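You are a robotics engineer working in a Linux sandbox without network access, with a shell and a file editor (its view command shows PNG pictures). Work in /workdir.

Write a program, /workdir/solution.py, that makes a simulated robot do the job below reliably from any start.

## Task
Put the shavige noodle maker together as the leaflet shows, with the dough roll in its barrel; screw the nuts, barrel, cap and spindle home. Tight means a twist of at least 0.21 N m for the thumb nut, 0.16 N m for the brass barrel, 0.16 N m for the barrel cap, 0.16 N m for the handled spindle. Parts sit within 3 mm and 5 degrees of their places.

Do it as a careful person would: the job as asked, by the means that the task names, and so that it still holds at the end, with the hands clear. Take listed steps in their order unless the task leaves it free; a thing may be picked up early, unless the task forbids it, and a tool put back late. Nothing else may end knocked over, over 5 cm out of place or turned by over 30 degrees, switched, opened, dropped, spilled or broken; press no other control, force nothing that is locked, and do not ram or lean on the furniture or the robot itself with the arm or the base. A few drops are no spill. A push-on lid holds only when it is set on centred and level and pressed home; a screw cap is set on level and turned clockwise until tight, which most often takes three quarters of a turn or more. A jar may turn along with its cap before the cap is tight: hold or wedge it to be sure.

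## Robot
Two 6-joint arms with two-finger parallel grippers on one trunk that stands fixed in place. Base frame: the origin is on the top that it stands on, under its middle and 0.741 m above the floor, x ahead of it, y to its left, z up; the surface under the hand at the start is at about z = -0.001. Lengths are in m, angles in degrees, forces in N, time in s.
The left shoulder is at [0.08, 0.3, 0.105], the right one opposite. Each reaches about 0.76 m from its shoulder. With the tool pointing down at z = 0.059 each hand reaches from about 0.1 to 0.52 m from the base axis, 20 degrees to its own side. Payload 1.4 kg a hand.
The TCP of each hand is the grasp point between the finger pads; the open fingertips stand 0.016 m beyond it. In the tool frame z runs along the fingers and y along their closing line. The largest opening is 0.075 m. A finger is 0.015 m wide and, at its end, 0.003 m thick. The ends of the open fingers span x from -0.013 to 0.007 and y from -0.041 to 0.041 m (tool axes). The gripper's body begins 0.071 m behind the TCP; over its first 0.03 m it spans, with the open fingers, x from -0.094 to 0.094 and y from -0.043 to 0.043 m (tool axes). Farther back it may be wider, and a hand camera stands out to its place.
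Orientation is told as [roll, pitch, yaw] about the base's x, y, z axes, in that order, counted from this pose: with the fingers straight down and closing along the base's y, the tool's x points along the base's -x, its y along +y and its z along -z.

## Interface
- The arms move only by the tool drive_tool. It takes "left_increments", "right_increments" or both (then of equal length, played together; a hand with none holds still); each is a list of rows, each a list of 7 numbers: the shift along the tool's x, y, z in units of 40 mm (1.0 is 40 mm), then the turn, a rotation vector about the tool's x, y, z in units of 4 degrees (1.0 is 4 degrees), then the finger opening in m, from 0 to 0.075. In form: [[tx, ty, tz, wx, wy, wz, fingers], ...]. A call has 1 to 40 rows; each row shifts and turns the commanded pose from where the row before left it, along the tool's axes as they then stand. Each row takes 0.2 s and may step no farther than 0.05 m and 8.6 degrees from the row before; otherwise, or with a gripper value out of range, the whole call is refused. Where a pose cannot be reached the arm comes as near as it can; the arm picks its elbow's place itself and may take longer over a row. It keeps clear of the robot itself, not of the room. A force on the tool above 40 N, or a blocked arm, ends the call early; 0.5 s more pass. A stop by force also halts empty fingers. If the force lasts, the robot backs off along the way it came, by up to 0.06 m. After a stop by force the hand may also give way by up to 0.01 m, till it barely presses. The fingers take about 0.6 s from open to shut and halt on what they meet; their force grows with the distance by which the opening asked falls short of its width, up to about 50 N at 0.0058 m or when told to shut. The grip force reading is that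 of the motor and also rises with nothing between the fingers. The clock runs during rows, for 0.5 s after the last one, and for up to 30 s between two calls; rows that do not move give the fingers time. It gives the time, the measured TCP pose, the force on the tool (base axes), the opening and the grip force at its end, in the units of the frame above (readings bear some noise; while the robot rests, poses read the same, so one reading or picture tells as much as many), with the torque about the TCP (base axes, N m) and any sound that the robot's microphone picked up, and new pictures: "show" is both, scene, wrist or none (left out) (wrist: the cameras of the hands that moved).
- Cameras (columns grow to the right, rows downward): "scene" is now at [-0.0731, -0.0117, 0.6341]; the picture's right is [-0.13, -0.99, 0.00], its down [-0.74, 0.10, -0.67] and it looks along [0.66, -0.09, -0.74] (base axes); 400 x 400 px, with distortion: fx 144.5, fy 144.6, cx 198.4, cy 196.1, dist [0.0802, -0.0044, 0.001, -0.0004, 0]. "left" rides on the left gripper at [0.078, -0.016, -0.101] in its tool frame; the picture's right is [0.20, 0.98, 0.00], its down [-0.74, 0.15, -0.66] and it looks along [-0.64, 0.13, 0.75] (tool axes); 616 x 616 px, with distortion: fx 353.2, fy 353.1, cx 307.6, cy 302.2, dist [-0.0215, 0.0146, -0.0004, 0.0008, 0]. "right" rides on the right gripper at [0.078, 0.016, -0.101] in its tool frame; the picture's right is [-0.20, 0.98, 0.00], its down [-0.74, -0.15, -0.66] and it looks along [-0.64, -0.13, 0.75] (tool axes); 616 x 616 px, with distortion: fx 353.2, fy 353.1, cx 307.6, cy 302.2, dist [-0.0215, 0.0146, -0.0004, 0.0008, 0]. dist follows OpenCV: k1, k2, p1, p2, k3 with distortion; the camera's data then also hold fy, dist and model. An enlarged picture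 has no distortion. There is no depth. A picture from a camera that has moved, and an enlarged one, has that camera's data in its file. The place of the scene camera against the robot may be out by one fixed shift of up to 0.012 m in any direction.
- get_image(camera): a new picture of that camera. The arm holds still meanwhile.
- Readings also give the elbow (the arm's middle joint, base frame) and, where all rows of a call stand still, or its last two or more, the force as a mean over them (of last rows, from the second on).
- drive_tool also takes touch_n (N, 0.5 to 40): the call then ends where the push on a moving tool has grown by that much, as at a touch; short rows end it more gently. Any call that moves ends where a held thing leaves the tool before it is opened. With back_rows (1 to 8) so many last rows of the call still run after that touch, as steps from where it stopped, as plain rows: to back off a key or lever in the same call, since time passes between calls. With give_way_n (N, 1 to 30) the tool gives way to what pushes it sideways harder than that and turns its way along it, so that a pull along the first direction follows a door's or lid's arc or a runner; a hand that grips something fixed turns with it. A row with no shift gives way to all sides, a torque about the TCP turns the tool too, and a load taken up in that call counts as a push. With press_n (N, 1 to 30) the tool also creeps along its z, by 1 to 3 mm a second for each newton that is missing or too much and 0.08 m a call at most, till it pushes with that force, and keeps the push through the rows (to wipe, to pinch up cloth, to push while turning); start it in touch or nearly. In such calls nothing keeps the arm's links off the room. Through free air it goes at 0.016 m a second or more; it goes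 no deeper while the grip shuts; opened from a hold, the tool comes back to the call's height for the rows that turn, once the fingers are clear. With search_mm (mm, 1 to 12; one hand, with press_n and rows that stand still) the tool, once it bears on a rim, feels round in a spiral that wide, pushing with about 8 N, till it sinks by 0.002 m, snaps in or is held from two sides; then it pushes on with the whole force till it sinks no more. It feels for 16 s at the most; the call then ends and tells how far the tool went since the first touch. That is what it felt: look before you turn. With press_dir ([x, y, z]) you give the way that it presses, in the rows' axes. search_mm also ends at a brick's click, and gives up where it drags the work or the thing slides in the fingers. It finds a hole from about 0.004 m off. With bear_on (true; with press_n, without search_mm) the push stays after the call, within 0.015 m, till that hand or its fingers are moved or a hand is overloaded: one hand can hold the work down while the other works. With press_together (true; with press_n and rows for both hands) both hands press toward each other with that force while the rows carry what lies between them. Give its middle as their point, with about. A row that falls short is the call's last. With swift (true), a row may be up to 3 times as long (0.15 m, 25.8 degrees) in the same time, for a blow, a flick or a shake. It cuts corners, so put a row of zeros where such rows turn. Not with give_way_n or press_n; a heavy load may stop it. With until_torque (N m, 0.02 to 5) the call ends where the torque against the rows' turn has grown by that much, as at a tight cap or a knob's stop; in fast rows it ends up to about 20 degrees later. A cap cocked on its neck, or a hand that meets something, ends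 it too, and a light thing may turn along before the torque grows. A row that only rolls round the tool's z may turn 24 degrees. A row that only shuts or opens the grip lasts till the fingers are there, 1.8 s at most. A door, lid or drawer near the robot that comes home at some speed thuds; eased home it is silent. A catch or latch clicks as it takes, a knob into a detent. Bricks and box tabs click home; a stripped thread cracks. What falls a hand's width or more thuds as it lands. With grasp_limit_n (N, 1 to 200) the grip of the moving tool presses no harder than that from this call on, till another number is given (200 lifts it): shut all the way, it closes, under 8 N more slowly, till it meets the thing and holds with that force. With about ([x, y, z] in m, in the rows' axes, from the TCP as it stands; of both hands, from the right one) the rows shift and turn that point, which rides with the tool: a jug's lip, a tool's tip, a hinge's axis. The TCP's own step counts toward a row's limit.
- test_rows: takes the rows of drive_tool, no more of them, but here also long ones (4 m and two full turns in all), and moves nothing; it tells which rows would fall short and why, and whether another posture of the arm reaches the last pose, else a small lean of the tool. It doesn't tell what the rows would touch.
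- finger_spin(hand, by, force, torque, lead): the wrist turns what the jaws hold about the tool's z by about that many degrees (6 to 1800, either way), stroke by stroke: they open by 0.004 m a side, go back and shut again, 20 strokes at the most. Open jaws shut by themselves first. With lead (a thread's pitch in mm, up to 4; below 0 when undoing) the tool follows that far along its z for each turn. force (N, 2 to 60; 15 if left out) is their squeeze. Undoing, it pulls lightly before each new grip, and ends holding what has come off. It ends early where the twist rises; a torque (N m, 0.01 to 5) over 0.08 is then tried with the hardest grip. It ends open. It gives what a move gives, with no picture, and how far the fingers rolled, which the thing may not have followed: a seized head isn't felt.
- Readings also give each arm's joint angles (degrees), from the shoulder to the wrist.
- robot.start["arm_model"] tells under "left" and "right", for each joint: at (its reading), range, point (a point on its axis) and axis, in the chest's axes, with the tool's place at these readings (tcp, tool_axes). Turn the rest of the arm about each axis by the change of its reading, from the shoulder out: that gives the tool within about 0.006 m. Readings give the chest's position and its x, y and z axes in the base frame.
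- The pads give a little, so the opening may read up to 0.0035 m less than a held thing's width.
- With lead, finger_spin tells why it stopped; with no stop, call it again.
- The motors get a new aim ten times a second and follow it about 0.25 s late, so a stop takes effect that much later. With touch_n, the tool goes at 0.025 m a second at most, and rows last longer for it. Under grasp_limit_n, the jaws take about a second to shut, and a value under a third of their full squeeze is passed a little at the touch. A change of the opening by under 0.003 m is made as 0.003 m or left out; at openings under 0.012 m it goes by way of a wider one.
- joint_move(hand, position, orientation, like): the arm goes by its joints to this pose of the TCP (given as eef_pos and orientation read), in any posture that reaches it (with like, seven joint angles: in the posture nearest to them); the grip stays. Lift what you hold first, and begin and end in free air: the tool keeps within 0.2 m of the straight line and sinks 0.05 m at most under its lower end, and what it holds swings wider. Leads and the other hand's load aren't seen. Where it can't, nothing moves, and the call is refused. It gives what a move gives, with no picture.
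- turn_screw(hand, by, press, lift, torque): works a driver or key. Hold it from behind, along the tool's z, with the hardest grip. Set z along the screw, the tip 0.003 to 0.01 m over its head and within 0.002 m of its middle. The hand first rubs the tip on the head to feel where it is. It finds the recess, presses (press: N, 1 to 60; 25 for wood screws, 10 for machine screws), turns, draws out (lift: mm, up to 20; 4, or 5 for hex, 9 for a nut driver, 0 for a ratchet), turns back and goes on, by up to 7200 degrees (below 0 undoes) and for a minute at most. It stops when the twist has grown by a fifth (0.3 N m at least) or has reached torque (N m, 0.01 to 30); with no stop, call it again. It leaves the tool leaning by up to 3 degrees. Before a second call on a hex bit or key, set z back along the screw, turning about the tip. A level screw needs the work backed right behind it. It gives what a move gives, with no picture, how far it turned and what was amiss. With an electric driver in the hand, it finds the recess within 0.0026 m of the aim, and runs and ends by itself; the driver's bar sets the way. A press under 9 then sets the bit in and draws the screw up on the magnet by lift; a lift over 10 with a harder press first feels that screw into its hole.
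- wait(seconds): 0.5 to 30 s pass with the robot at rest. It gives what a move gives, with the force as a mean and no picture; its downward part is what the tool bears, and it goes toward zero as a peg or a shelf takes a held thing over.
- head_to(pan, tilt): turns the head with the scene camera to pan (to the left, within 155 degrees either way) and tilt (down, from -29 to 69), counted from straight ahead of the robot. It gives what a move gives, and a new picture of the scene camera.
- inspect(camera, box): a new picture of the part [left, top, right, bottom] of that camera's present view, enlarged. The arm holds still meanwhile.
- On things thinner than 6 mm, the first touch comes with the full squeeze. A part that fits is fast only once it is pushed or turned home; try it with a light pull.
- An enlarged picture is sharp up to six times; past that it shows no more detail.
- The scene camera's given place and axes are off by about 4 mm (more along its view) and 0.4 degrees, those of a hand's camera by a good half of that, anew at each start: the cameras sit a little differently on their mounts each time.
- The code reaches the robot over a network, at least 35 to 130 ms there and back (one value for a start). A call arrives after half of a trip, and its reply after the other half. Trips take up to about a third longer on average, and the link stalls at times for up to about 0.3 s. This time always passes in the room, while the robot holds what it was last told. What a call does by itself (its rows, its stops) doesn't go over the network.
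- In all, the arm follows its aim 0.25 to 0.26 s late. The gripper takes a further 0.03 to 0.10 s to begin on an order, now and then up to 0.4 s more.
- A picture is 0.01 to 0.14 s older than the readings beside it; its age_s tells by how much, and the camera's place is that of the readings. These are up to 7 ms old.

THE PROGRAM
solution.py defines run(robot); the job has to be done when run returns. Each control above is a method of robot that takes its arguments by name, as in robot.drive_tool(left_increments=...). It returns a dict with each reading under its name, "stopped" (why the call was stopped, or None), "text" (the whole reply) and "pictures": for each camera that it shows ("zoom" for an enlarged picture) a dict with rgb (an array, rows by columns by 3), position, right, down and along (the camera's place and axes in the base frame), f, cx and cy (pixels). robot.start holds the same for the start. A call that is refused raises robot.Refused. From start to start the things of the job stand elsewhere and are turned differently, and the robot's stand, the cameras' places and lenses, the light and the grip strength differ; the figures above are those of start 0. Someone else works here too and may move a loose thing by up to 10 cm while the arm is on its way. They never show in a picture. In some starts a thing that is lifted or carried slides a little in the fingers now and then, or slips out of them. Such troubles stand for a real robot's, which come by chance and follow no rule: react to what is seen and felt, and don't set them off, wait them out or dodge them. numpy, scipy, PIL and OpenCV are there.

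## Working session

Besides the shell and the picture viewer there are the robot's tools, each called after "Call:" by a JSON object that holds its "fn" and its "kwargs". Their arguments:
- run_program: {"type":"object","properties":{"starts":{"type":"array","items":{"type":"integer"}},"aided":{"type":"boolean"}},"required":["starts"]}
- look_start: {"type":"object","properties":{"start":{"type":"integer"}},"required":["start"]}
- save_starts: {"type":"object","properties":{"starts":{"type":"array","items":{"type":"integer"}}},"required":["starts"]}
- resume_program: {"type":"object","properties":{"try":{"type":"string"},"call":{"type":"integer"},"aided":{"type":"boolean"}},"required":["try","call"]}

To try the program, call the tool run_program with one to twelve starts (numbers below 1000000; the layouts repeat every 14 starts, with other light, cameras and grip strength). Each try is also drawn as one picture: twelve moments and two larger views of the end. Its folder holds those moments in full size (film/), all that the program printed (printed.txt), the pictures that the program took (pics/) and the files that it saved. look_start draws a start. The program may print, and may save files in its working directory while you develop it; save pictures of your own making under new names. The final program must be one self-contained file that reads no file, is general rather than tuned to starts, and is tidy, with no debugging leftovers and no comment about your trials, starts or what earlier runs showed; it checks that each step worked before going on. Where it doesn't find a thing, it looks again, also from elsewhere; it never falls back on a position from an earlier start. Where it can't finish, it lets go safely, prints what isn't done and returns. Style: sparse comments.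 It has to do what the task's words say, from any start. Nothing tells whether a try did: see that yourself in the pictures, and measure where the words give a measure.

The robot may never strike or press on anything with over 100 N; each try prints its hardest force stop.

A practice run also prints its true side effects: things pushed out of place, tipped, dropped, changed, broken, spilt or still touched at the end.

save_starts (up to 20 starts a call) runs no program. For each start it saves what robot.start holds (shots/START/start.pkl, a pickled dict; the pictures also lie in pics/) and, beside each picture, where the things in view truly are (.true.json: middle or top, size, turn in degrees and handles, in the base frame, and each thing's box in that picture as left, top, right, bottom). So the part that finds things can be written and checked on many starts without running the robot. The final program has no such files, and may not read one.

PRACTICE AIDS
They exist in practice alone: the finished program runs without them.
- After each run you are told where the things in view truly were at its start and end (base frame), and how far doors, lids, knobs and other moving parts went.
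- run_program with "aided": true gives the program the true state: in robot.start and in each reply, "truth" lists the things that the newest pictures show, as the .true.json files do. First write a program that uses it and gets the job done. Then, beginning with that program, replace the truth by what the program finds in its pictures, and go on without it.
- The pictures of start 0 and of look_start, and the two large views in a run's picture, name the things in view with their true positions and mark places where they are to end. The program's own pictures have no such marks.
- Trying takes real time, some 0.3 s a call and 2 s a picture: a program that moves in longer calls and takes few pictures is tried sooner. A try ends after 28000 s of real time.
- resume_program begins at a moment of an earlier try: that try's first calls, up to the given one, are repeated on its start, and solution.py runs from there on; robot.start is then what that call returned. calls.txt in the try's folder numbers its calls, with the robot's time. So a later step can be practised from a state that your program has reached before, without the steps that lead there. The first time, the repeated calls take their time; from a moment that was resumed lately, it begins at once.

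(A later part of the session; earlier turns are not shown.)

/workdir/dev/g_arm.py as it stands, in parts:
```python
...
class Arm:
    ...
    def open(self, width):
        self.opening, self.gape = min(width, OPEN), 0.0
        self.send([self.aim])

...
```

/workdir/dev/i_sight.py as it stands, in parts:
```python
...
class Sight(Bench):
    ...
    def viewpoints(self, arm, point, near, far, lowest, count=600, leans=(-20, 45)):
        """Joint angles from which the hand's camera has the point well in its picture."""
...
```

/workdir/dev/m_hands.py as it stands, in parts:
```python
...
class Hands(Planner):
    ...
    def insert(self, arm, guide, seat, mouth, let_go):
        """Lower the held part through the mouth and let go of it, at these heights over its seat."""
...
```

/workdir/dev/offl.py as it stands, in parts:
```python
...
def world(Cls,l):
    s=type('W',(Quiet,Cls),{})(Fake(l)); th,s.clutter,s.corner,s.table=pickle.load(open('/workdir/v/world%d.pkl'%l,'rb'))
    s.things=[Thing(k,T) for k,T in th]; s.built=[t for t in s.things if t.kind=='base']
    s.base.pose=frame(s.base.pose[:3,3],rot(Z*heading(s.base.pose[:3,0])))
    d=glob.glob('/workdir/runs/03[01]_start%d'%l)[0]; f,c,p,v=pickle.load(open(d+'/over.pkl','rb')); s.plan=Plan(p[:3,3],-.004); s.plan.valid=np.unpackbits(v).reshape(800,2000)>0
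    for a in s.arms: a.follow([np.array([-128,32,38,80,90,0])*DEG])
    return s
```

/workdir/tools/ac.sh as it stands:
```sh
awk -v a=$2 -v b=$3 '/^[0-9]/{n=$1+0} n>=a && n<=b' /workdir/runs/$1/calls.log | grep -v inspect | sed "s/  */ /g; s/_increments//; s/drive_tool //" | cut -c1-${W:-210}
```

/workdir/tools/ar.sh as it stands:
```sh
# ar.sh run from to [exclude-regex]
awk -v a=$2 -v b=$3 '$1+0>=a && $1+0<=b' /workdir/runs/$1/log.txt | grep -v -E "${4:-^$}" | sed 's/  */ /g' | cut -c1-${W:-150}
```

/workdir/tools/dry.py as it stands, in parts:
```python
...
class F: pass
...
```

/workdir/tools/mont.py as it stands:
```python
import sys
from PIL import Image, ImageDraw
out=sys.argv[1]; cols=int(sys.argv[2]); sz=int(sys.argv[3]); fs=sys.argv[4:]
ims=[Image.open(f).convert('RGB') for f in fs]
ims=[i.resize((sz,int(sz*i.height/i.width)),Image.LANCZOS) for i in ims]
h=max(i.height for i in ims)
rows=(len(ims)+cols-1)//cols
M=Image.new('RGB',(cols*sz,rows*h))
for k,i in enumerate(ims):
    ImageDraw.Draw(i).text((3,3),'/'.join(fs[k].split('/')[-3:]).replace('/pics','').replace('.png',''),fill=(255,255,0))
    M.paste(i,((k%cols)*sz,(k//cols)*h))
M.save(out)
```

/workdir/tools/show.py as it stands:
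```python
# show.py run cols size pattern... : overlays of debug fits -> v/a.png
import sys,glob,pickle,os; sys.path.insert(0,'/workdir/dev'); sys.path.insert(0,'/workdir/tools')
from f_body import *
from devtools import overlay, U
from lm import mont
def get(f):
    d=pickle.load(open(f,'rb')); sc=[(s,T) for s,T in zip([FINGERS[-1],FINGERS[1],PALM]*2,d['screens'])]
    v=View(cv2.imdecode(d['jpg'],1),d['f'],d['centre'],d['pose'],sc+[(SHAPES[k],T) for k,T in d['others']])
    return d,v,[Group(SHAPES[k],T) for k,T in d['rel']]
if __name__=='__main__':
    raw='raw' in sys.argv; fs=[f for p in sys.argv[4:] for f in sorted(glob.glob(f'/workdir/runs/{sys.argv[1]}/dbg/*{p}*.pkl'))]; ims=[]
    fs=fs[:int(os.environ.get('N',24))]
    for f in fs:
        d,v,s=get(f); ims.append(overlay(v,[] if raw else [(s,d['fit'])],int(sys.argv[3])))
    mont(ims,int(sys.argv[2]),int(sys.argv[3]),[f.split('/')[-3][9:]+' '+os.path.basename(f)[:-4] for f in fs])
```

```bash
cd /workdir; sed -n 40,62p dev/i_sight.py; sed -n 68,135p dev/l_plan.py; cat dev/e_chain.py
```

```text
    def viewpoints(self, arm, point, near, far, lowest, count=600, leans=(-20, 45)):
        """Joint angles from which the hand's camera has the point well in its picture."""
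        rng = np.random.default_rng(1)
        yaw = heading(point - arm.chain.points[0]) + rng.uniform(-110, 110, count) * DEG
        axes = grip_axes(yaw, rng.uniform(*leans, count) * DEG) @ rot(np.outer(rng.uniform(-30, 30, count) * DEG, X))
        seen = apply(arm.mount, np.outer(rng.uniform(near, far, count), unit(np.array([0, -0.42, 1]))))
        poses = frame(point - np.einsum("nij,nj->ni", axes, seen), axes)
        q = arm.chain.inverse(poses[poses[:, 2, 3] > self.table + lowest])
        q = q[arm.chain.margin(q) > 7 * DEG]
        return q[self.clearance(arm, q, self.hand(arm), [arm.load]) >= self.FAR]

    def sight_base(self, arm, view, prior):
        pose, ray = self.base.pose, unit(self.base.centre - view.pose[:3, 3])
        guesses = [nudged(pose, np.r_[far * ray, roll * ray] * np.sqrt(np.diag(prior)))
                   for far in range(-2, 3) for roll in range(-2, 3)]
        fit = self.match(self.base, view, prior, guesses, thorough=True)
        self.debug("base", view, [self.base], fit)
        if fit.score < 0.5 or fit.seen < 0.4:
            return False
        scatter = inv(fit.info + inv(spread(30, 10))) + spread(0.4, 0.15)
        self.sightings.append((arm, arm.links + arm.sag if arm else None, inv(self.camera(arm)) @ fit.pose,
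                               inv(np.linalg.cholesky(scatter))))
        self.reconcile()
    def awkwardness(self, arm, tools, opening, lift, skip):
        """The cost of reaching each tool pose and rising from it; infinite where that cannot be done."""
        cost, hand = np.full(tools.shape[:-2], np.inf), arm.hull.hand(opening)
        rind = hand[ConvexHull(hand[:, :3]).vertices]
        able = (tools[..., 2, :3] @ rind[:, :3].T - rind[:, 3]).min(-1) + tools[..., 2, 3] > self.table - 0.003
        if not (arm.ready and able.any()):
            return cost
        tools = tools[able]
        out = (tools[:, :3, 3] - arm.chain.points[0]) * (1, 1, 0)
        q = arm.chain.inverse(shifted(tools, np.array([0 * out, lift * self.upward(tools), 0.03 * out])))
        margin = arm.chain.margin(q - arm.offsets) / DEG
        margin = np.where(margin[2] > 0, margin[:2].min(0), -1)
        room = np.where(margin > 3, self.FAR, -1.0)
        for level in q[:2]:
            room[room > 0] = np.minimum(room[room > 0], self.clearance(arm, level[room > 0], hand, skip, True))
        total = (16 * np.exp(-abs(room) / 0.002) + 10 * np.exp((3 - margin) / 3.5) + (norm(out, axis=1) / 0.5) ** 4
                 + 6 * (1 + tools[:, 2, 2]) + (tools[:, 2, 1] / 0.2) ** 2
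                 + ((q[0, :, 4] / DEG - 90) / 45) ** 2 + (q[0, :, 5] / DEG / 110) ** 2)
        for tool in self.shunned:
            total += 5 * (abs((tools - tool)[:, :3] / (0.35, 0.35, 0.35, 0.03)).max((1, 2)) < 1)
        cost[able] = np.where(room > 0, total, np.inf)
        return cost

    def station(self, kind, poses, lift=0.03, skip=()):
        holds = self.holds[kind]
        costs = np.zeros((2, len(poses), len(holds.tools)))
        for side, arm in enumerate(self.arms):
            for opening in np.unique(holds.openings):
                alike = holds.openings == opening
                costs[side][:, alike] = self.awkwardness(arm, poses[:, None] @ holds.tools[alike], opening, lift, skip)
        return Station(poses, costs)

    def rest(self, part, pose):
        return self.station(part.kind, pose @ spins(PERIODS.get(part.kind, 10)), skip=[part])

    def free_spots(self, part):
        """A roomy place on the table for each arm and one for both, not far from the part."""
        spots = np.array(box(np.arange(0.14, 0.55, 0.015), np.arange(-0.7, 0.7, 0.015), [self.table]))
        spots = spots[self.plan.at(self.plan.valid, spots)]
        room = self.room(np.insert(spots + 0.01 * Z, 3, 0.075, 1)[:, None], [part])
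        off = np.array([(norm(spots - arm.chain.points[0], axis=1) - 0.38) ** 2 for arm in self.arms])
        worth = room - 0.04 * norm(spots - part.centre, axis=1) - 2.5 * np.vstack([off, off.max(0)])
        return spots[np.unique(np.where(room > part.reach - 0.065, worth, worth - 1).argmax(1))]

    def stops(self, part, tilts):
        """Stations on the table at which a part can be left and taken anew."""
        poses = [resting(part.kind, tilt, yaw) for tilt in tilts for yaw in headings(part.kind, tilt, 20)]
        return [self.rest(part, shifted(pose, spot - apply(pose, part.middle) * (1, 1, 0)))
                for spot in self.free_spots(part) for pose in poses]

    def next_move(self, part, start, goal):
        """The arm's number, the hold and the station for the first stage of the cheapest way to the goal."""
        costs, stations = self.holds[part.kind].costs, [goal]
        firm = [0] * (part.kind != "spindle") + [t for t in TILTS[part.kind] if abs(t - 90) < 9]
        for tilts, enough in (([], self.STOP + 3 + (costs + goal.best).min()), (firm, np.inf), ([100], np.inf)):
            stations += self.stops(part, tilts) if tilts else []
            table = np.array([station.best for station in stations])
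            onward = np.r_[0, np.full(len(stations) - 1, np.inf)]
            for _ in range(4):
                arrival = table + onward[:, None, None]
                onward = np.r_[0, self.STOP + (table[1:] + costs + arrival.min(0)).min((1, 2), initial=np.inf)]
            total = start.best + costs + arrival
            if total.min() < enough:
                index, side, hold = np.unravel_index(total.argmin(), total.shape)
                self.log("move", part.kind, "stop" if index else "goal", side, "lean", np.arctan2(-self.holds[part.kind].tools[hold][2, 0], -self.holds[part.kind].tools[hold][2, 2]) / DEG, self.holds[part.kind].widths[hold] / MM, "cost", start.best[side, hold], costs[hold], table[index, side, hold], onward[index])
                return side, hold, stations[index]
        part.sure = False
        raise Trouble("no hand can bring the %s to its place" % part.kind)
from d_vision import *


class Chain:
    """Kinematics of one arm: a yaw joint, three parallel pitch joints, a side tilt and a roll."""

    NEUTRAL = np.array([0, 0, 90, 0, 90, 0]) * DEG
    USED = [0, 1, 3, 4, 5, 6]
    FLEX = np.array([0, 1.7, 1.0, 4.6, 13, 0]) * DEG

    def __init__(self, model, chest):
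        self.stand = np.eye(4)
        self.points = np.array(model["point"])[self.USED] + chest
        self.axes = unit(np.array(model["axis"])[self.USED])
        self.limits = np.array(model["range"])[self.USED] * DEG
        self.zero = np.array(model["at"])[self.USED] * DEG
        self.home = frame(np.add(model["tcp"], chest), rot(rotvec(np.array(model["tool_axes"]).T)))
        links = self.links(self.NEUTRAL)
        self.points = np.array([apply(L, p) for L, p in zip(links, self.points)])
        self.axes = np.round([L[:3, :3] @ a for L, a in zip(links, self.axes)])
        self.home = links[-1] @ self.home
        self.zero = self.NEUTRAL
        self.wrist = np.array([self.points[4, 0], self.points[0, 1], self.points[5, 2]])

    def links(self, q):
        T, links = self.stand, []
        for j, (point, axis) in enumerate(zip(self.points, self.axes)):
            R = rot(np.multiply.outer(q[..., j] - self.zero[j], axis))
            T = T @ frame(point - R @ point, R)
            links.append(T)
        return np.stack(links, -3)

    def forward(self, q):
        return self.links(q)[..., -1, :, :] @ self.home

    def inverse(self, T):
        """Joint angles for tool poses, elbow up; nan where out of reach."""
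        G = inv(self.stand) @ T @ inv(self.home)
        R = G[..., :3, :3]
        w = R @ self.wrist + G[..., :3, 3] - self.points[0]
        yaw = np.arctan2(w[..., 1], w[..., 0])
        R = rot(np.multiply.outer(-yaw, Z)) @ R
        pitch = np.arctan2(-R[..., 2, 0], R[..., 0, 0])
        side = np.arcsin(np.clip(R[..., 1, 0], -1, 1))
        roll = np.arctan2(-R[..., 1, 2], R[..., 1, 1])
        foot, upper, fore, hand = np.diff(np.vstack([self.points[:4], self.wrist]) @ [1, 0, -1j])
        span = np.hypot(w[..., 0], w[..., 1]) - 1j * w[..., 2] - foot - hand * np.exp(1j * pitch)
        cos = (abs(span) ** 2 - abs(upper) ** 2 - abs(fore) ** 2) / (2 * abs(upper * fore))
        elbow = np.arccos(np.clip(cos, -1, 1)) - np.angle(fore / upper)
        shoulder = np.angle(span / (upper + fore * np.exp(1j * elbow)))
        q = np.stack([yaw, shoulder, elbow, wrap(pitch - shoulder - elbow), side, roll], -1)
        return np.where((abs(cos) < 1)[..., None], q * self.axes.sum(1) + self.zero, np.nan)

    def raised(self, q, height):
        """The posture with the tool that much higher, by shoulder and elbow alone."""
        goal, steps = self.forward(q)[:3, 3] + height * Z, np.eye(6)[1:3]
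        for _ in range(4):
            here, *there = self.forward(np.vstack([q, q + 1e-6 * steps]))[:, :3, 3]
            effect = (there - here) / 1e-6
            q = q + np.linalg.solve(effect @ effect.T + 1e-3 * np.eye(2), effect @ (goal - here)) @ steps
        return q

    def levers(self, q, point):
        """How far a point of the hand sinks as each joint turns."""
        links = self.links(q)[..., :3, :]
        points = np.einsum("...jab,jb->...ja", links[..., :3], np.vstack([self.points[:5], point])) + links[..., 3]
        axes = np.einsum("...jab,jb->...ja", links[..., :3], self.axes)
        return (np.cross(Z, points[..., 5:, :] - points) * axes).sum(-1)

    def droop(self, q):
        """How far the hand's weight bends each joint beyond its reading."""
        return self.FLEX * self.levers(q, self.points[5])

    def margin(self, q):
        """How far the nearest joint is from the end of its range."""
        return np.nan_to_num(np.minimum(q - self.limits[:, 0], self.limits[:, 1] - q), nan=-1.0).min(-1)
```

```bash
cd /workdir; cat > tools/fq.py <<'E'
import sys,glob,re; sys.path.insert(0,'dev')
from offl import *
from o_job import *
s=world(Job,1); ch=s.arms[0].chain
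print(ch.limits/DEG)
R=[]
for f in glob.glob('runs/04[2-5]_*/calls.log'):
    for l in open(f):
        m=re.search(r'q \[(.*?)\] F \[(.*?)\]',l)
        if m: R.append(np.r_[np.array(m[1].split(),float),np.array(m[2].split(),float)])
R=np.array(R); F=norm(R[:,6:],axis=1)
for a in range(-20,60,5):
    k=(R[:,2]>=a)&(R[:,2]<a+5)
    if k.any(): print(a,k.sum(),np.percentile(F[k],[50,90,100]).round(1))
for a in range(0,90,10):
    k=(abs(R[:,4]-90)>=a)&(abs(R[:,4]-90)<a+10)
    if k.any(): print('j5',a,k.sum(),np.percentile(F[k],[50,90,100]).round(1))
print(R[F.argsort()[-8:]])
foot, upper, fore, hand = np.diff(np.vstack([ch.points[:4], ch.wrist]) @ [1, 0, -1j]); print('stretched at',90-np.angle(fore/upper)/DEG)
q=s.viewpoints(s.arms[0],np.array([.355,-.303,.23]),.25,.55,.15,2000,(-10,110)); print(len(q),np.sort(q[:,2]/DEG).round())
E
python tools/fq.py; cat dev/offl.py; cat tools/dry.py
```

```text
[[-148.  173.]
 [ -88.  118.]
 [   2.  175.]
 [ -88.   88.]
 [   2.  178.]
 [-118.  118.]]
15 2 [4.  4.2 4.3]
20 7 [5.  8.2 8.4]
25 7 [6.  7.6 8. ]
30 18 [ 7.9 13.2 14.8]
35 258 [ 6.6 12.5 15. ]
40 43 [ 6.7 13.7 14.7]
45 123 [ 7.9 13.6 15.7]
50 83 [ 7.3 12.7 14.9]
55 171 [ 6.6 12.6 14.9]
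j5 0 5194 [ 3.8  8.  26.6]
j5 10 611 [ 4.   7.9 15.7]
j5 20 497 [ 4.2  9.1 14.8]
j5 30 147 [ 3.9  7.4 14.9]
j5 40 65 [3.2 6.6 9.2]
j5 50 11 [5.4 6.5 8.2]
j5 60 33 [ 5.   8.  11.2]
j5 70 42 [ 3.4  6.1 10. ]
j5 80 2 [2.6 2.9 3. ]
[[  53.   -34.   152.   -30.   120.     1.     9.8   10.6   -3.6]
 [  59.    34.    59.    62.    88.    -6.    -7.    11.3   -6.8]
 [-128.    33.    36.    78.    89.     2.    -7.3    9.9    8.6]
 [  58.    30.    45.    60.    91.     1.    -4.9   10.9   -9.1]
 [  45.    45.    46.    82.   107.    79.    -9.3   11.    -5.4]
 [  42.    44.    48.    73.    87.    -1.    11.6   -9.2    4.5]
 [  45.    45.    46.    82.   107.    79.   -10.1   10.9   -5.1]
 [  40.    16.    74.    74.    91.    -2.    -4.6   -3.7  -25.9]]
stretched at 13.768097077778933
149 [ 30.  33.  35.  40.  41.  43.  44.  44.  45.  47.  49.  50.  51.  51.  52.  52.  53.  53.  55.  57.  58.  59.  59.  61.  62.  64.  64.  64.  65.  66.  68.  68.  69.  69.  71.  71.  72.  72.  72.
  73.  73.  74.  74.  77.  77.  77.  77.  77.  79.  80.  80.  80.  81.  81.  81.  84.  85.  86.  87.  88.  88.  88.  89.  89.  90.  90.  91.  93.  94.  94.  96.  96.  97.  97.  97.  98.  98.  99.
 100. 100. 100. 101. 101. 101. 101. 101. 101. 102. 102. 102. 104. 106. 106. 107. 107. 109. 109. 109. 110. 112. 114. 114. 114. 114. 115. 115. 117. 118. 118. 118. 118. 118. 121. 121. 122. 122. 122.
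 123. 123. 124. 127. 127. 129. 129. 129. 131. 131. 132. 133. 134. 134. 134. 135. 136. 136. 137. 141. 141. 143. 145. 146. 146. 151. 152. 153. 154. 154. 156. 157.]
import importlib, glob, os
globals().update(vars(importlib.import_module(sorted(os.path.basename(f)[:-3] for f in glob.glob('/workdir/dev/?_*.py'))[-1])))
from devtools import *
from fake import Fake
from aid import KIND, all_truth
def plan(l):
    d=glob.glob('/workdir/runs/03[01]_start%d'%l)[0]; f,c,p,v=pickle.load(open(d+'/over.pkl','rb')); P=Plan(p[:3,3],-.004); P.rgb=cv2.imread(d+'/over.png')[...,::-1].copy()
    P.valid=np.unpackbits(v).reshape(800,2000)>0
    return P.finish()
class Quiet:
    def log(s,*a): pass
    debug=debug_plan=save=log
def world(Cls,l):
    s=type('W',(Quiet,Cls),{})(Fake(l)); th,s.clutter,s.corner,s.table=pickle.load(open('/workdir/v/world%d.pkl'%l,'rb'))
    s.things=[Thing(k,T) for k,T in th]; s.built=[t for t in s.things if t.kind=='base']
    s.base.pose=frame(s.base.pose[:3,3],rot(Z*heading(s.base.pose[:3,0])))
    d=glob.glob('/workdir/runs/03[01]_start%d'%l)[0]; f,c,p,v=pickle.load(open(d+'/over.pkl','rb')); s.plan=Plan(p[:3,3],-.004); s.plan.valid=np.unpackbits(v).reshape(800,2000)>0
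    for a in s.arms: a.follow([np.array([-128,32,38,80,90,0])*DEG])
    return s
# dry run of the whole job on the kinematic stand-in with perfect vision
import sys,traceback; sys.path.insert(0,'/workdir/dev')
from offl import *
class F: pass
class Dry(Job):
    def look(s,arm,*a): f=F(); f.pose=s.camera(arm); return f
    def cross_check(s,arm,g):
        m=arm.load.centre; a,b=(unit(s.camera(x)[:3,3]-m) for x in (arm,arm.load.witness)); s.wit='wit az%.0f el%.0f d%.2f'%(abs(wrap(heading(a)-heading(b)))/DEG,np.arcsin(b[2])/DEG,norm(s.camera(arm.load.witness)[:3,3]-m))
    wit='NO WITNESS'
    def match(s,t,view,prior,guesses=(),anchor=None,thorough=0):
        f=F(); f.pose=t.pose.copy(); f.score=f.seen=1.; return f
    def pick(s,arm,part,n): s.robot.grip=s.holds[part.kind].widths[n]-.001; super().pick(arm,part,n)
    def embrace(s,arc,*a): s.robot.grip=arc.band[2]*MM-.001; super().embrace(arc,*a)
    def tighten(s,arc,kind,pitch): arc.arm.shut(50); arc.sweep(arc.yaw-20*DEG,.7,pitch); arc.strain(.4); return True
Arm.FRICTION=Arm.PLAY=Arm.SOFTNESS=np.zeros(6)
import m_hands; m_hands.trace_thread=lambda p,*a:p
for l in map(int,sys.argv[1:]):
    t0=time.time(); s=world(Dry,l); out=[]
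    s.log=lambda *a: a[0]=='move' and (abs(a[5])>35 or a[2]=='stop') and out.append('%s%s %s l%d'%(a[1][:4],'*' if a[2]=='stop' else '','LR'[a[3]],a[5])) or a[0]=='wrench' and out.append(str(np.round(a[2:])))
    for k,p in (('sieve',(.143,-.377)),('piston',(.138,-.402))):
        if s.missing([k]): s.things.append(Thing(k,frame((*p,s.table))))
    try:
        for st in STEPS: s.step(*st)
        s.clear_hands()
    except Exception: print(traceback.format_exc()[-900:])
    print(l,' | '.join(out),s.wit,'cpu %.0fs sim %.0fs calls %d'%(time.time()-t0,s.robot.t,s.robot.n))
```

```bash
cd /workdir; grep -B3 -A2 "\-25.9\]" runs/04*/calls.log | cut -c1-220; cat > solution.py <<'E'
import pickle
def run(robot):
    print(robot.start['text'][:1500])
    for c in ('scene','left','right'): robot.get_image(camera=c)
    robot.inspect(camera='scene',box=[80,60,330,310])
E
```

```text
runs/042_start22/calls.log-583 1052.8 drive_tool {'right_increments': 1} None 
runs/042_start22/calls.log-    lag [-0.32 -1.05  0.68 -0.81 -0.52 -0.04] [ 0.15 -0.49  3.38  1.11 -0.63 -0.06] q [40.  8. 86. 64. 91. -2.] F [ 0.3 -0.5  0.3]
runs/042_start22/calls.log-584 1054.2 drive_tool {'right_increments': 4} None 
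runs/042_start22/calls.log:    lag [-0.03 -4.15 -4.65  2.25  0.12 -0.1 ] [-2.57 -1.97 45.46  4.02 -5.17  0.13] q [40. 16. 74. 74. 91. -2.] F [ -4.6  -3.7 -25.9]
runs/042_start22/calls.log-585 1054.2 inspect {'camera': 'right', 'box': [175, 71, 417, 313]} None 2.53 times; it has an f, cx and cy of its own
runs/042_start22/calls.log-586 1058.7 drive_tool {'right_increments': 12} None 
```

Call:
{"fn": "resume_program", "kwargs": {"try": "046_start43", "call": 697}}

```text
start 43: the program ran to its end; ended at 1108 s after 4 calls; force stops 1, the hardest at 40 N; side effects: sp spindle is still touched; picture: runs/049_start43/film.png
truly, at the start (base frame, m): steel catch cup middle [0.254, -0.679, 0.013], turned 79.0 degrees; teak leg middle [0.469, 0.001, 0.028], turned 70.0 degrees; teak leg middle [0.101, 0.047, 0.028], turned 174.0 degrees; teak leg middle [0.191, -0.098, 0.028], turned -171.0 degrees; three-armed collar middle [0.391, -0.118, 0.008], turned 96.0 degrees; steamed dough roll middle [0.462, -0.484, 0.018], turned 149.0 degrees; teak piston middle [0.51, -0.654, 0.011], turned 124.0 degrees; thumb nut middle [0.192, -0.224, 0.006], turned 6.0 degrees; thumb nut middle [0.235, -0.035, 0.006], turned -108.0 degrees; thumb nut middle [0.296, 0.015, 0.006], turned 26.0 degrees; brass barrel middle [0.309, -0.558, 0.026], turned 155.0 degrees; barrel cap middle [0.614, -0.607, 0.019], turned 11.0 degrees; handled spindle middle [0.469, -0.578, 0.008], turned -167.0 degrees; chilli powder cup middle [0.397, 0.255, 0.018], turned 94.0 degrees; cardamom cup middle [0.317, 0.25, 0.018], turned 94.0 degrees; window cup lid middle [0.477, 0.26, 0.008], turned 94.0 degrees
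truly, at the end (base frame, m): steel catch cup middle [0.356, -0.302, 0.025], turned 140.0 degrees; teak leg middle [0.421, -0.303, 0.04], turned 41.0 degrees; teak leg middle [0.322, -0.245, 0.04], turned 117.0 degrees; teak leg middle [0.321, -0.359, 0.04], turned 114.0 degrees; three-armed collar middle [0.347, -0.288, 0.08], turned 30.0 degrees; thumb nut middle [0.322, -0.359, 0.086], turned -19.0 degrees; thumb nut middle [0.322, -0.245, 0.086], turned -179.0 degrees; thumb nut middle [0.421, -0.302, 0.086], turned -40.0 degrees; brass barrel middle [0.355, -0.303, 0.116], turned -118.0 degrees; barrel cap middle [0.355, -0.303, 0.162], turned 51.0 degrees; handled spindle middle [0.356, -0.303, 0.238], turned 64.0 degrees; press base middle [0.355, -0.302, 0.046], turned -90.0 degrees; blue saucer middle [0.491, -0.438, 0.0], turned 91.0 degrees; leaflet middle [0.655, -0.275, 0.131], turned -84.0 degrees; spindle holder middle [0.528, -0.568, 0.016], turned 94.0 degrees; masoor dal cup middle [0.327, 0.091, 0.018], turned 94.0 degrees
time: 1107.6
left_eef_pos: [-0.0093, 0.8103, 0.2985]
left_orientation: [-14.4, -51.2, 104.3]
left_contact_force: [1.1, -0.1, -0.1]
left_ft_torque: [-0.07, -0.01, 0.06]
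left_width: 0.075
left_gripper_force: 0.1
left_joint angles: [-101.8, 29.4, 0.0, 39.4, 59.7, 77.6, 1.6]
left_elbow: [0.029, 0.4459, 0.335]
right_eef_pos: [0.3463, -0.3, 0.2299]
right_orientation: [-6.4, -67.6, -22.7]
right_contact_force: [0.0, 1.3, -0.5]
right_ft_torque: [0.0, -0.07, -0.02]
right_width: 0.0113
right_gripper_force: 33.9
right_joint angles: [22.5, -33.8, 0.0, 126.2, 31.4, 136.9, 23.3]
right_elbow: [-0.0569, -0.3491, 0.324]
left joints allow a turn about the tool's z of: [120.0, -120.0]
chest position: [-0.0, -0.0, 0.1047]
chest axes: [[1.0, 0.0, 0.0], [0.0, 1.0, 0.0], [0.0, 0.0, 1.0]]
head pan, tilt: [-31.8, 56.6]
stops so far: 1, the hardest at 40 N
stopped in row 11 (left hand): the force on the tool passed its limit at 40 N (the readings are from after the stop); the commanded pose is now the measured one
```

```bash
cd /workdir; ls runs/049_start43/pics/*.png; python tools/mont.py v/a.png 2 600 $(ls runs/049_start43/pics/*.png | tail -4 | head -2); sh tools/ar.sh 042_start22 578 588 | cut -c1-130
```

```text
runs/049_start43/pics/748_scene.png
runs/049_start43/pics/749_left.png
runs/049_start43/pics/750_right.png
runs/049_start43/pics/751_zoom.png
579 1044s held dough score 0.59 seen 0.93 [ 0.1 -0.02 -0.04 -0.06 -0.21 0. ]
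579 1044s target barrel score 0.82 seen 0.83 [-0.16 -0.09 -0.1 -0.08 0.02 0. ]
579 1044s align [-0.1 -0.09 0.64 0.1 0.35 -0. ]
581 1045s held dough score 0.60 seen 0.92 [ 0.01 -0.01 0.01 -0.01 -0. 0. ]
581 1045s target barrel score 0.83 seen 0.83 [-0.02 -0.27 -0.03 -0.04 0. -0. ]
581 1045s enter [ 0.55 0.64 4.57 0.89 -0.54 -0. ] [1.1 1.2 2.2]
582 1047s lowered [ 0.03 -0.99 1.49 -0.05 0.09 0. ] [3.8 3.2 2.5]
585 1054s target barrel score 0.80 seen 0.90 [ 0.35 -0.1 2.13 0.19 -0.21 -0. ]
585 1054s gauge dough score 0.97 seen 0.27 [ 2.95 2.02 -3.35 5.28 -3.78 -0. ]
585 1054s off seat dough [ 3.54 -0.43 -3.36] 6.49
585 1054s SAVE 11
585 1054s STEP 11 piston
585 1054s move piston goal 1 lean 22.5 14.0 cost 0.58 0.35 2.36 0.0
586 1059s arrived [-1.14 -0.11 0.54 -0.09 -0.13 -0.06] 
587 1059s check piston score 0.92 seen 1.00 [-1.72 -1.55 1.36 0.35 0.44 -0. ]
```

View /workdir/v/a.png

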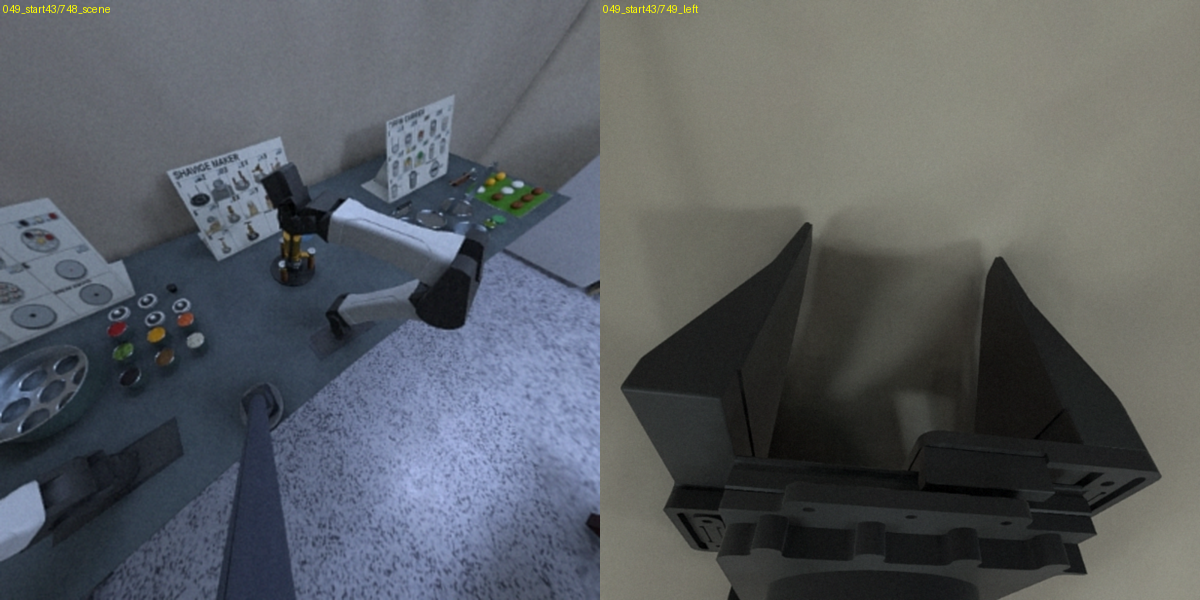

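```bash
cd /workdir; sed -n 90,173p dev/k_survey.py; ls runs/042_start22/film; sh tools/ac.sh 042_start22 555 587 | grep -v inspect | cut -c1-170
```

```text
                options.append((sum(f.evidence for f in fits), fit.pose))
        thing.evidence, thing.pose = max(options, key=lambda option: option[0], default=(0, thing.pose))
        self.log("identify", thing.kind, thing.evidence, thing.centre / MM, np.arccos(thing.pose[2, 2]) / DEG, np.array([o[0] for o in options]).round())

    def examine(self, thing):
        """Take two close looks at what seems to be a part."""
        ball, views = thing.centre + (thing.reach + 0.028) * np.vstack([np.eye(3), -np.eye(3)]), []
        for slant in (10 * DEG, 45 * DEG):
            arm = self.hover(thing.centre, slant)
            if arm:
                views.append(self.look(arm, ball))
                self.debug("examined", views[-1], [thing], Fit(thing.solids, thing.pose, spread(1, 1), views[-1:]))
        self.identify(thing, views)

    def take_stock(self, plan, kinds):
        for kind in self.missing(kinds):
            found, lost = [], [t.centre for t in self.refuted if t.kind == kind]
            for fit in plan.candidates(kind, self.things, bool(lost)):
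                thing = Thing(kind, fit.pose)
                doubts = sum(norm(centre - thing.centre) < 0.015 for centre in lost)
                if kind == "spindle" and fit.pose[2, 2] > 0.9:
                    feet = [apply(t.pose, 6 * MM * Z) for t in self.things if t.kind == "holder"]
                    if feet and norm(feet[0][:2] - thing.centre[:2]) < 0.02:
                        thing.pose[:3, 3] = feet[0]
                    else:
                        doubts += 3
                found.append((fit.score * 0.8 ** doubts / (STALE if lost else 1), thing))
            tried = []
            for score, thing in sorted(found, key=lambda f: -f[0]):
                if (score < LOOKS[kind][2] or len(tried) > 2 or not self.missing([kind])
                        or any(norm(t.centre - thing.centre) < 0.02 for t in self.things + tried if t.kind == kind)):
                    continue
                self.log("found", kind, score, thing.centre / MM, thing.pose[:3, 2])
                if lost:
                    self.examine(thing)
                if lost and thing.evidence < 9:
                    tried.append(thing)
                else:
                    self.admit(thing, 4 if lost else 11)
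            self.refuted += tried
        self.debug_plan(plan)

    def admit(self, thing, margin):
        self.things.append(thing)
        self.plan.own |= self.plan.silhouette([thing], margin)
        thing.evidence = 0
        if thing.kind == "base":
            self.built.append(thing)
            self.table = self.plan.table = thing.pose[2, 3]

    def map_clutter(self):
        """Distances to all else that the overview shows: small things are taken as low, large ones as leaning back."""
        plan, known = self.plan, self.plan.own | self.plan.silhouette(self.plates, 11)
        small = ndimage.binary_fill_holes(plan.rims & ~known & ~plan.large) & ~known
        small = cv2.morphologyEx(np.uint8(small), cv2.MORPH_OPEN, np.ones((9, 9))) > 0
        self.corner = np.r_[plan.CORNER, self.table]
        cells = self.corner + self.CELL * np.moveaxis(np.mgrid[:100, :250, :40], 0, -1)
        heights = cells[..., 2] - self.table
        depth = self.CELL * plan.at(plan.core, cells[:, :, :1]).cumsum(0)
        standing = np.logical_and.accumulate(plan.at(plan.large | ~plan.valid, cells), 2) & (heights < 2.5 * depth)
        taken = standing | plan.at(small, cells) & (heights < 0.045) & ~plan.at(known, cells[:, :, :1])
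        taken[-1] = True
        self.clutter = np.float32(ndimage.distance_transform_edt(~taken) - 0.4) * self.CELL

    def seek(self, kinds, afresh=True):
        """Look for what is missing over the whole table, then from the hands: where it was lost, and place by place."""
        near = [self.last_seen[kind] for kind in self.missing(kinds) if kind in self.last_seen]
        blind = [scale * thing.centre for thing in self.built[:1] for scale in (1.35, 1)]
        blind += [(0.14, -0.42), (0.14, 0.42), (0.1, 0)]
        grid = [(x, y) for x in (0.45, 0.25, 0.6, 0.06) for y in (-0.12, -0.36, 0.12, -0.6, 0.36, 0.6)]
        for count, place in enumerate([None] * afresh + near + blind + grid):
            if not self.missing(kinds):
                return
            plan = self.overview(copy.copy(self.plan).wipe()) if place is None else self.glance(place)
            if plan:
                if near:
                    plan.mark_fresh(self.plan)
                self.take_stock(plan, kinds if near else LOOKS)
                for thing in sorted(self.refuted, key=lambda t: -t.evidence):
                    if thing.evidence > max(9 - count, 4.5) and thing.kind in self.missing(kinds):
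                        self.admit(thing, 4)
                self.map_clutter()
        if self.missing(kinds):
            raise Trouble("no %s is to be found" % self.missing(kinds)[0])
00_0s.png
01_51s.png
02_86s.png
03_145s.png
04_234s.png
05_338s.png
06_425s.png
07_601s.png
08_825s.png
09_1074s.png
10_1194s.png
11_1390s.png
555 1010.4 {'right': 14, 'swift': True, 'until_torque': 0.2} None 
 lag [ 0.06 -0.45 0.02 1.09 0.21 0.94] [-3.31 -2.69 2.41 -0.48 0.31 -0.88] q [36. 19. 81. 80. 97. 97.] F [4.8 4.7 2.5]
556 1011.4 {'right': 1} None 
 lag [-0.06 -0.48 0.02 0.81 0.15 0.19] [-2.51 -2.7 2.62 -0.31 0.18 -0.25] q [36. 19. 81. 81. 97. 97.] F [3.1 1.9 1.1]
557 1014.4 {'right': 12, 'swift': True} None 
 lag [-0.19 -0.62 0.23 0.84 0.26 -0.57] [-1.98 -4.36 2.64 -0.47 0.14 0.37] q [ 45. 18. 83. 81. 87. -110.] F [5.7 7.3 2.4]
558 1015.6 {'right': 1, 'grasp_limit_n': 50} None 
 lag [-0.22 -0.6 0.06 0.76 0.28 -0.38] [-1.19 -3.97 3.35 -0.33 -0.03 0.16] q [ 45. 18. 83. 82. 87. -110.] F [2.2 2.5 2. ]
559 1019.8 {'right': 40, 'until_torque': 0.25} stopped in row 11 (right hand): the torque grew by the amount asked; the commanded pose is now the measured one stopped in 
 lag [ -8.9 -3.54 4.53 2.2 10.21 171.29] [ -2.69 -4.2 -1. -6.37 7.05 179.66] q [ 45. 22. 78. 79. 87. -69.] F [0.9 2.4 1.3]
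560 1020.9 {'right': 2} None 
 lag [-0.63 0.17 -1.11 -0.59 0.56 2.76] [ 6.47 -0.32 4.02 0.71 -1.34 -3.39] q [ 45. 22. 78. 79. 87. -68.] F [-5.6 -2.6 0.1]
561 1021.9 {'right': 2} None 
 lag [-0.66 0.71 -1.23 -0.75 0.66 3.07] [ 7.6 0.32 1.3 0.48 -1.21 -3.74] q [ 45. 22. 77. 79. 87. -64.] F [-3.4 -1.1 -0.1]
562 1022.9 {'right': 2} None 
 lag [-0.63 0.77 -1.32 -0.4 0.77 3.8 ] [ 6.31 -0.54 1.36 0.22 -1.01 -4.45] q [ 44. 22. 77. 78. 87. -61.] F [-4.4 -2.7 0.2]
563 1024.3 {'right': 1} None 
 lag [-0.27 0.81 -1.42 -0.34 0.74 1.77] [ 6.44 1.76 1.56 0.16 -1.1 -2.06] q [ 44. 22. 77. 78. 87. -59.] F [-3.1 -2.4 -1.7]
564 1026.0 {'right': 5} None 
 lag [ 0.13 -0.6 -0.76 0.4 0.17 0.75] [-1.14 -0.06 6.84 0.61 -0.71 -0.62] q [ 43. 17. 71. 83. 87. -61.] F [-1. -0.1 -3.1]
566 1027.5 joint_move {'hand': 'right', 'position': [0.33972729178560424, -0.07780548959609444, 0.18566058117422793], 'orientation': [-6.75315229346302, -6.95514481968622
567 1032.0 {'right': 19} None 
 lag [-0.17 0.69 0.64 -0.74 0.39 0.56] [-0.63 -1.8 -7.38 0.04 0.59 -0.84] q [-16. 19. 91. 47. 91. -5.] F [-0.5 0.8 1.9]
569 1034.0 {'right': 5} None 
 lag [-0.19 0.65 0.73 -1.04 -0.39 -0.04] [-0.42 -0.1 -7.29 0.44 0.23 0. ] q [-16. 22. 98. 37. 90. -5.] F [0.6 0. 2.6]
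571 1035.3 {'right': 1} None 
 lag [-0.03 -0.72 -0.01 0.09 -0.55 0.05] [ 0.81 1.2 4.85 0.32 -0.76 0.13] q [-16. 22. 98. 37. 90. -5.] F [ 8.4 -2.1 0.6]
572 1037.1 {'right': 1, 'grasp_limit_n': 3.5} None 
 lag [ 0.06 -0.76 0.02 -0.11 -0.47 0.05] [ 1.6 1.39 5.16 0.19 -0.94 0.19] q [-16. 22. 98. 37. 90. -5.] F [ 3. -0.6 0.3]
573 1038.5 {'right': 4} None 
 lag [ 0.02 -1.24 -0.47 0.2 -0.08 0.05] [ 1.51 -0.06 10.73 -0.35 -1.47 -0. ] q [-16. 20. 90. 49. 90. -5.] F [-1.6 0.4 -4.6]
574 1042.0 {'right': 14} None 
 lag [-0.01 0.57 0.24 0.37 0.12 0.25] [-0.66 -0.95 -4.78 -0.75 0.88 -0.31] q [40. 11. 73. 74. 92. -0.] F [1.7 0.7 2.2]
576 1043.3 {'right': 2} None 
 lag [-0.3 -1.08 0.69 -0.96 -0.5 0.17] [ 0.3 -0.08 3.69 1.27 -0.72 -0.23] q [40. 9. 78. 70. 91. -0.] F [4.7 4.5 4.4]
578 1044.3 {'right': 1} None 
 lag [ 0.1 -0.42 0.25 -0.36 0.09 -0.37] [ 0.01 0.13 1.51 0.15 -0.55 0.41] q [40. 10. 78. 70. 91. -2.] F [1. 1.4 0.8]
580 1045.4 {'right': 1} None 
 lag [-0.01 0.51 0.64 -0.31 0.04 0.14] [ 0.18 -0.05 -6.01 -0.52 0.66 -0.16] q [40. 10. 79. 70. 91. -2.] F [1.1 1.2 2.2]
582 1046.8 {'right': 3} None 
 lag [-0.2 -0.97 0.59 -0.7 -0.51 -0.02] [-0.35 0.02 3.27 1.04 -0.55 0.04] q [40. 8. 86. 63. 91. -2.] F [3.8 3.2 2.5]
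583 1052.8 {'right': 1} None 
 lag [-0.32 -1.05 0.68 -0.81 -0.52 -0.04] [ 0.15 -0.49 3.38 1.11 -0.63 -0.06] q [40. 8. 86. 64. 91. -2.] F [ 0.3 -0.5 0.3]
584 1054.2 {'right': 4} None 
 lag [-0.03 -4.15 -4.65 2.25 0.12 -0.1 ] [-2.57 -1.97 45.46 4.02 -5.17 0.13] q [40. 16. 74. 74. 91. -2.] F [ -4.6 -3.7 -25.9]
586 1058.7 {'right': 12} None 
 lag [-0.2 -0.76 0.9 -0.75 0.56 0.26] [-0.98 -2.17 -1.06 -0.45 -0.64 -0.65] q [ -3. -19. 131. 47. 99. 16.] F [3. 0.2 2.9]
```

```bash
cd /workdir; N=3 python tools/show.py 042_start22 3 420 0581_target 0585_target 0585_gauge; grep "^58[345]" runs/042_start22/calls.log
```

```text
583 1052.8 drive_tool {'right_increments': 1} None 
584 1054.2 drive_tool {'right_increments': 4} None 
585 1054.2 inspect {'camera': 'right', 'box': [175, 71, 417, 313]} None 2.53 times; it has an f, cx and cy of its own
```

View /workdir/v/a.png

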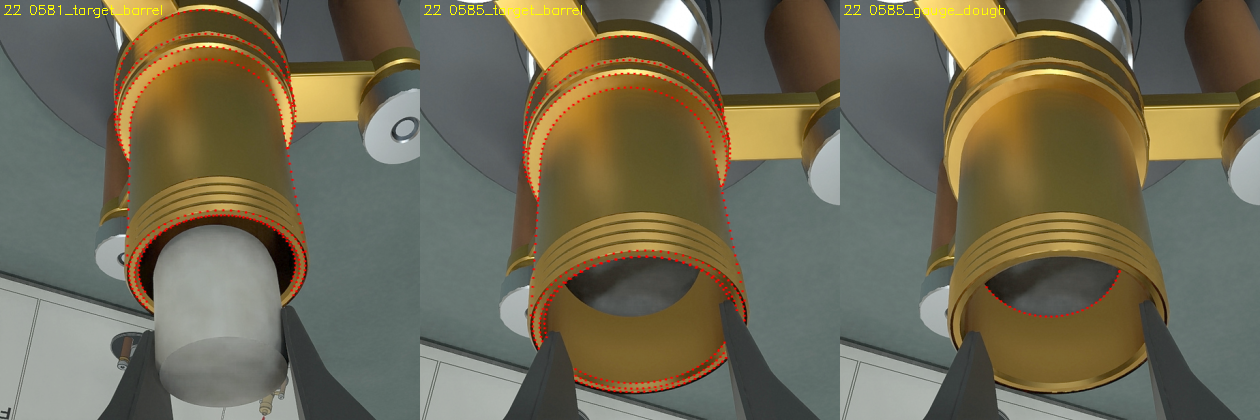

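```bash
cd /workdir; python tools/mont.py v/a.png 5 320 $(for i in 0 1 2 3 4 5 6 7 8 9 10 11 12 13; do ls shots/$i/pics/*scene.png; done) runs/042_start22/film/09_1074s.png
```

```text
(no output)
```

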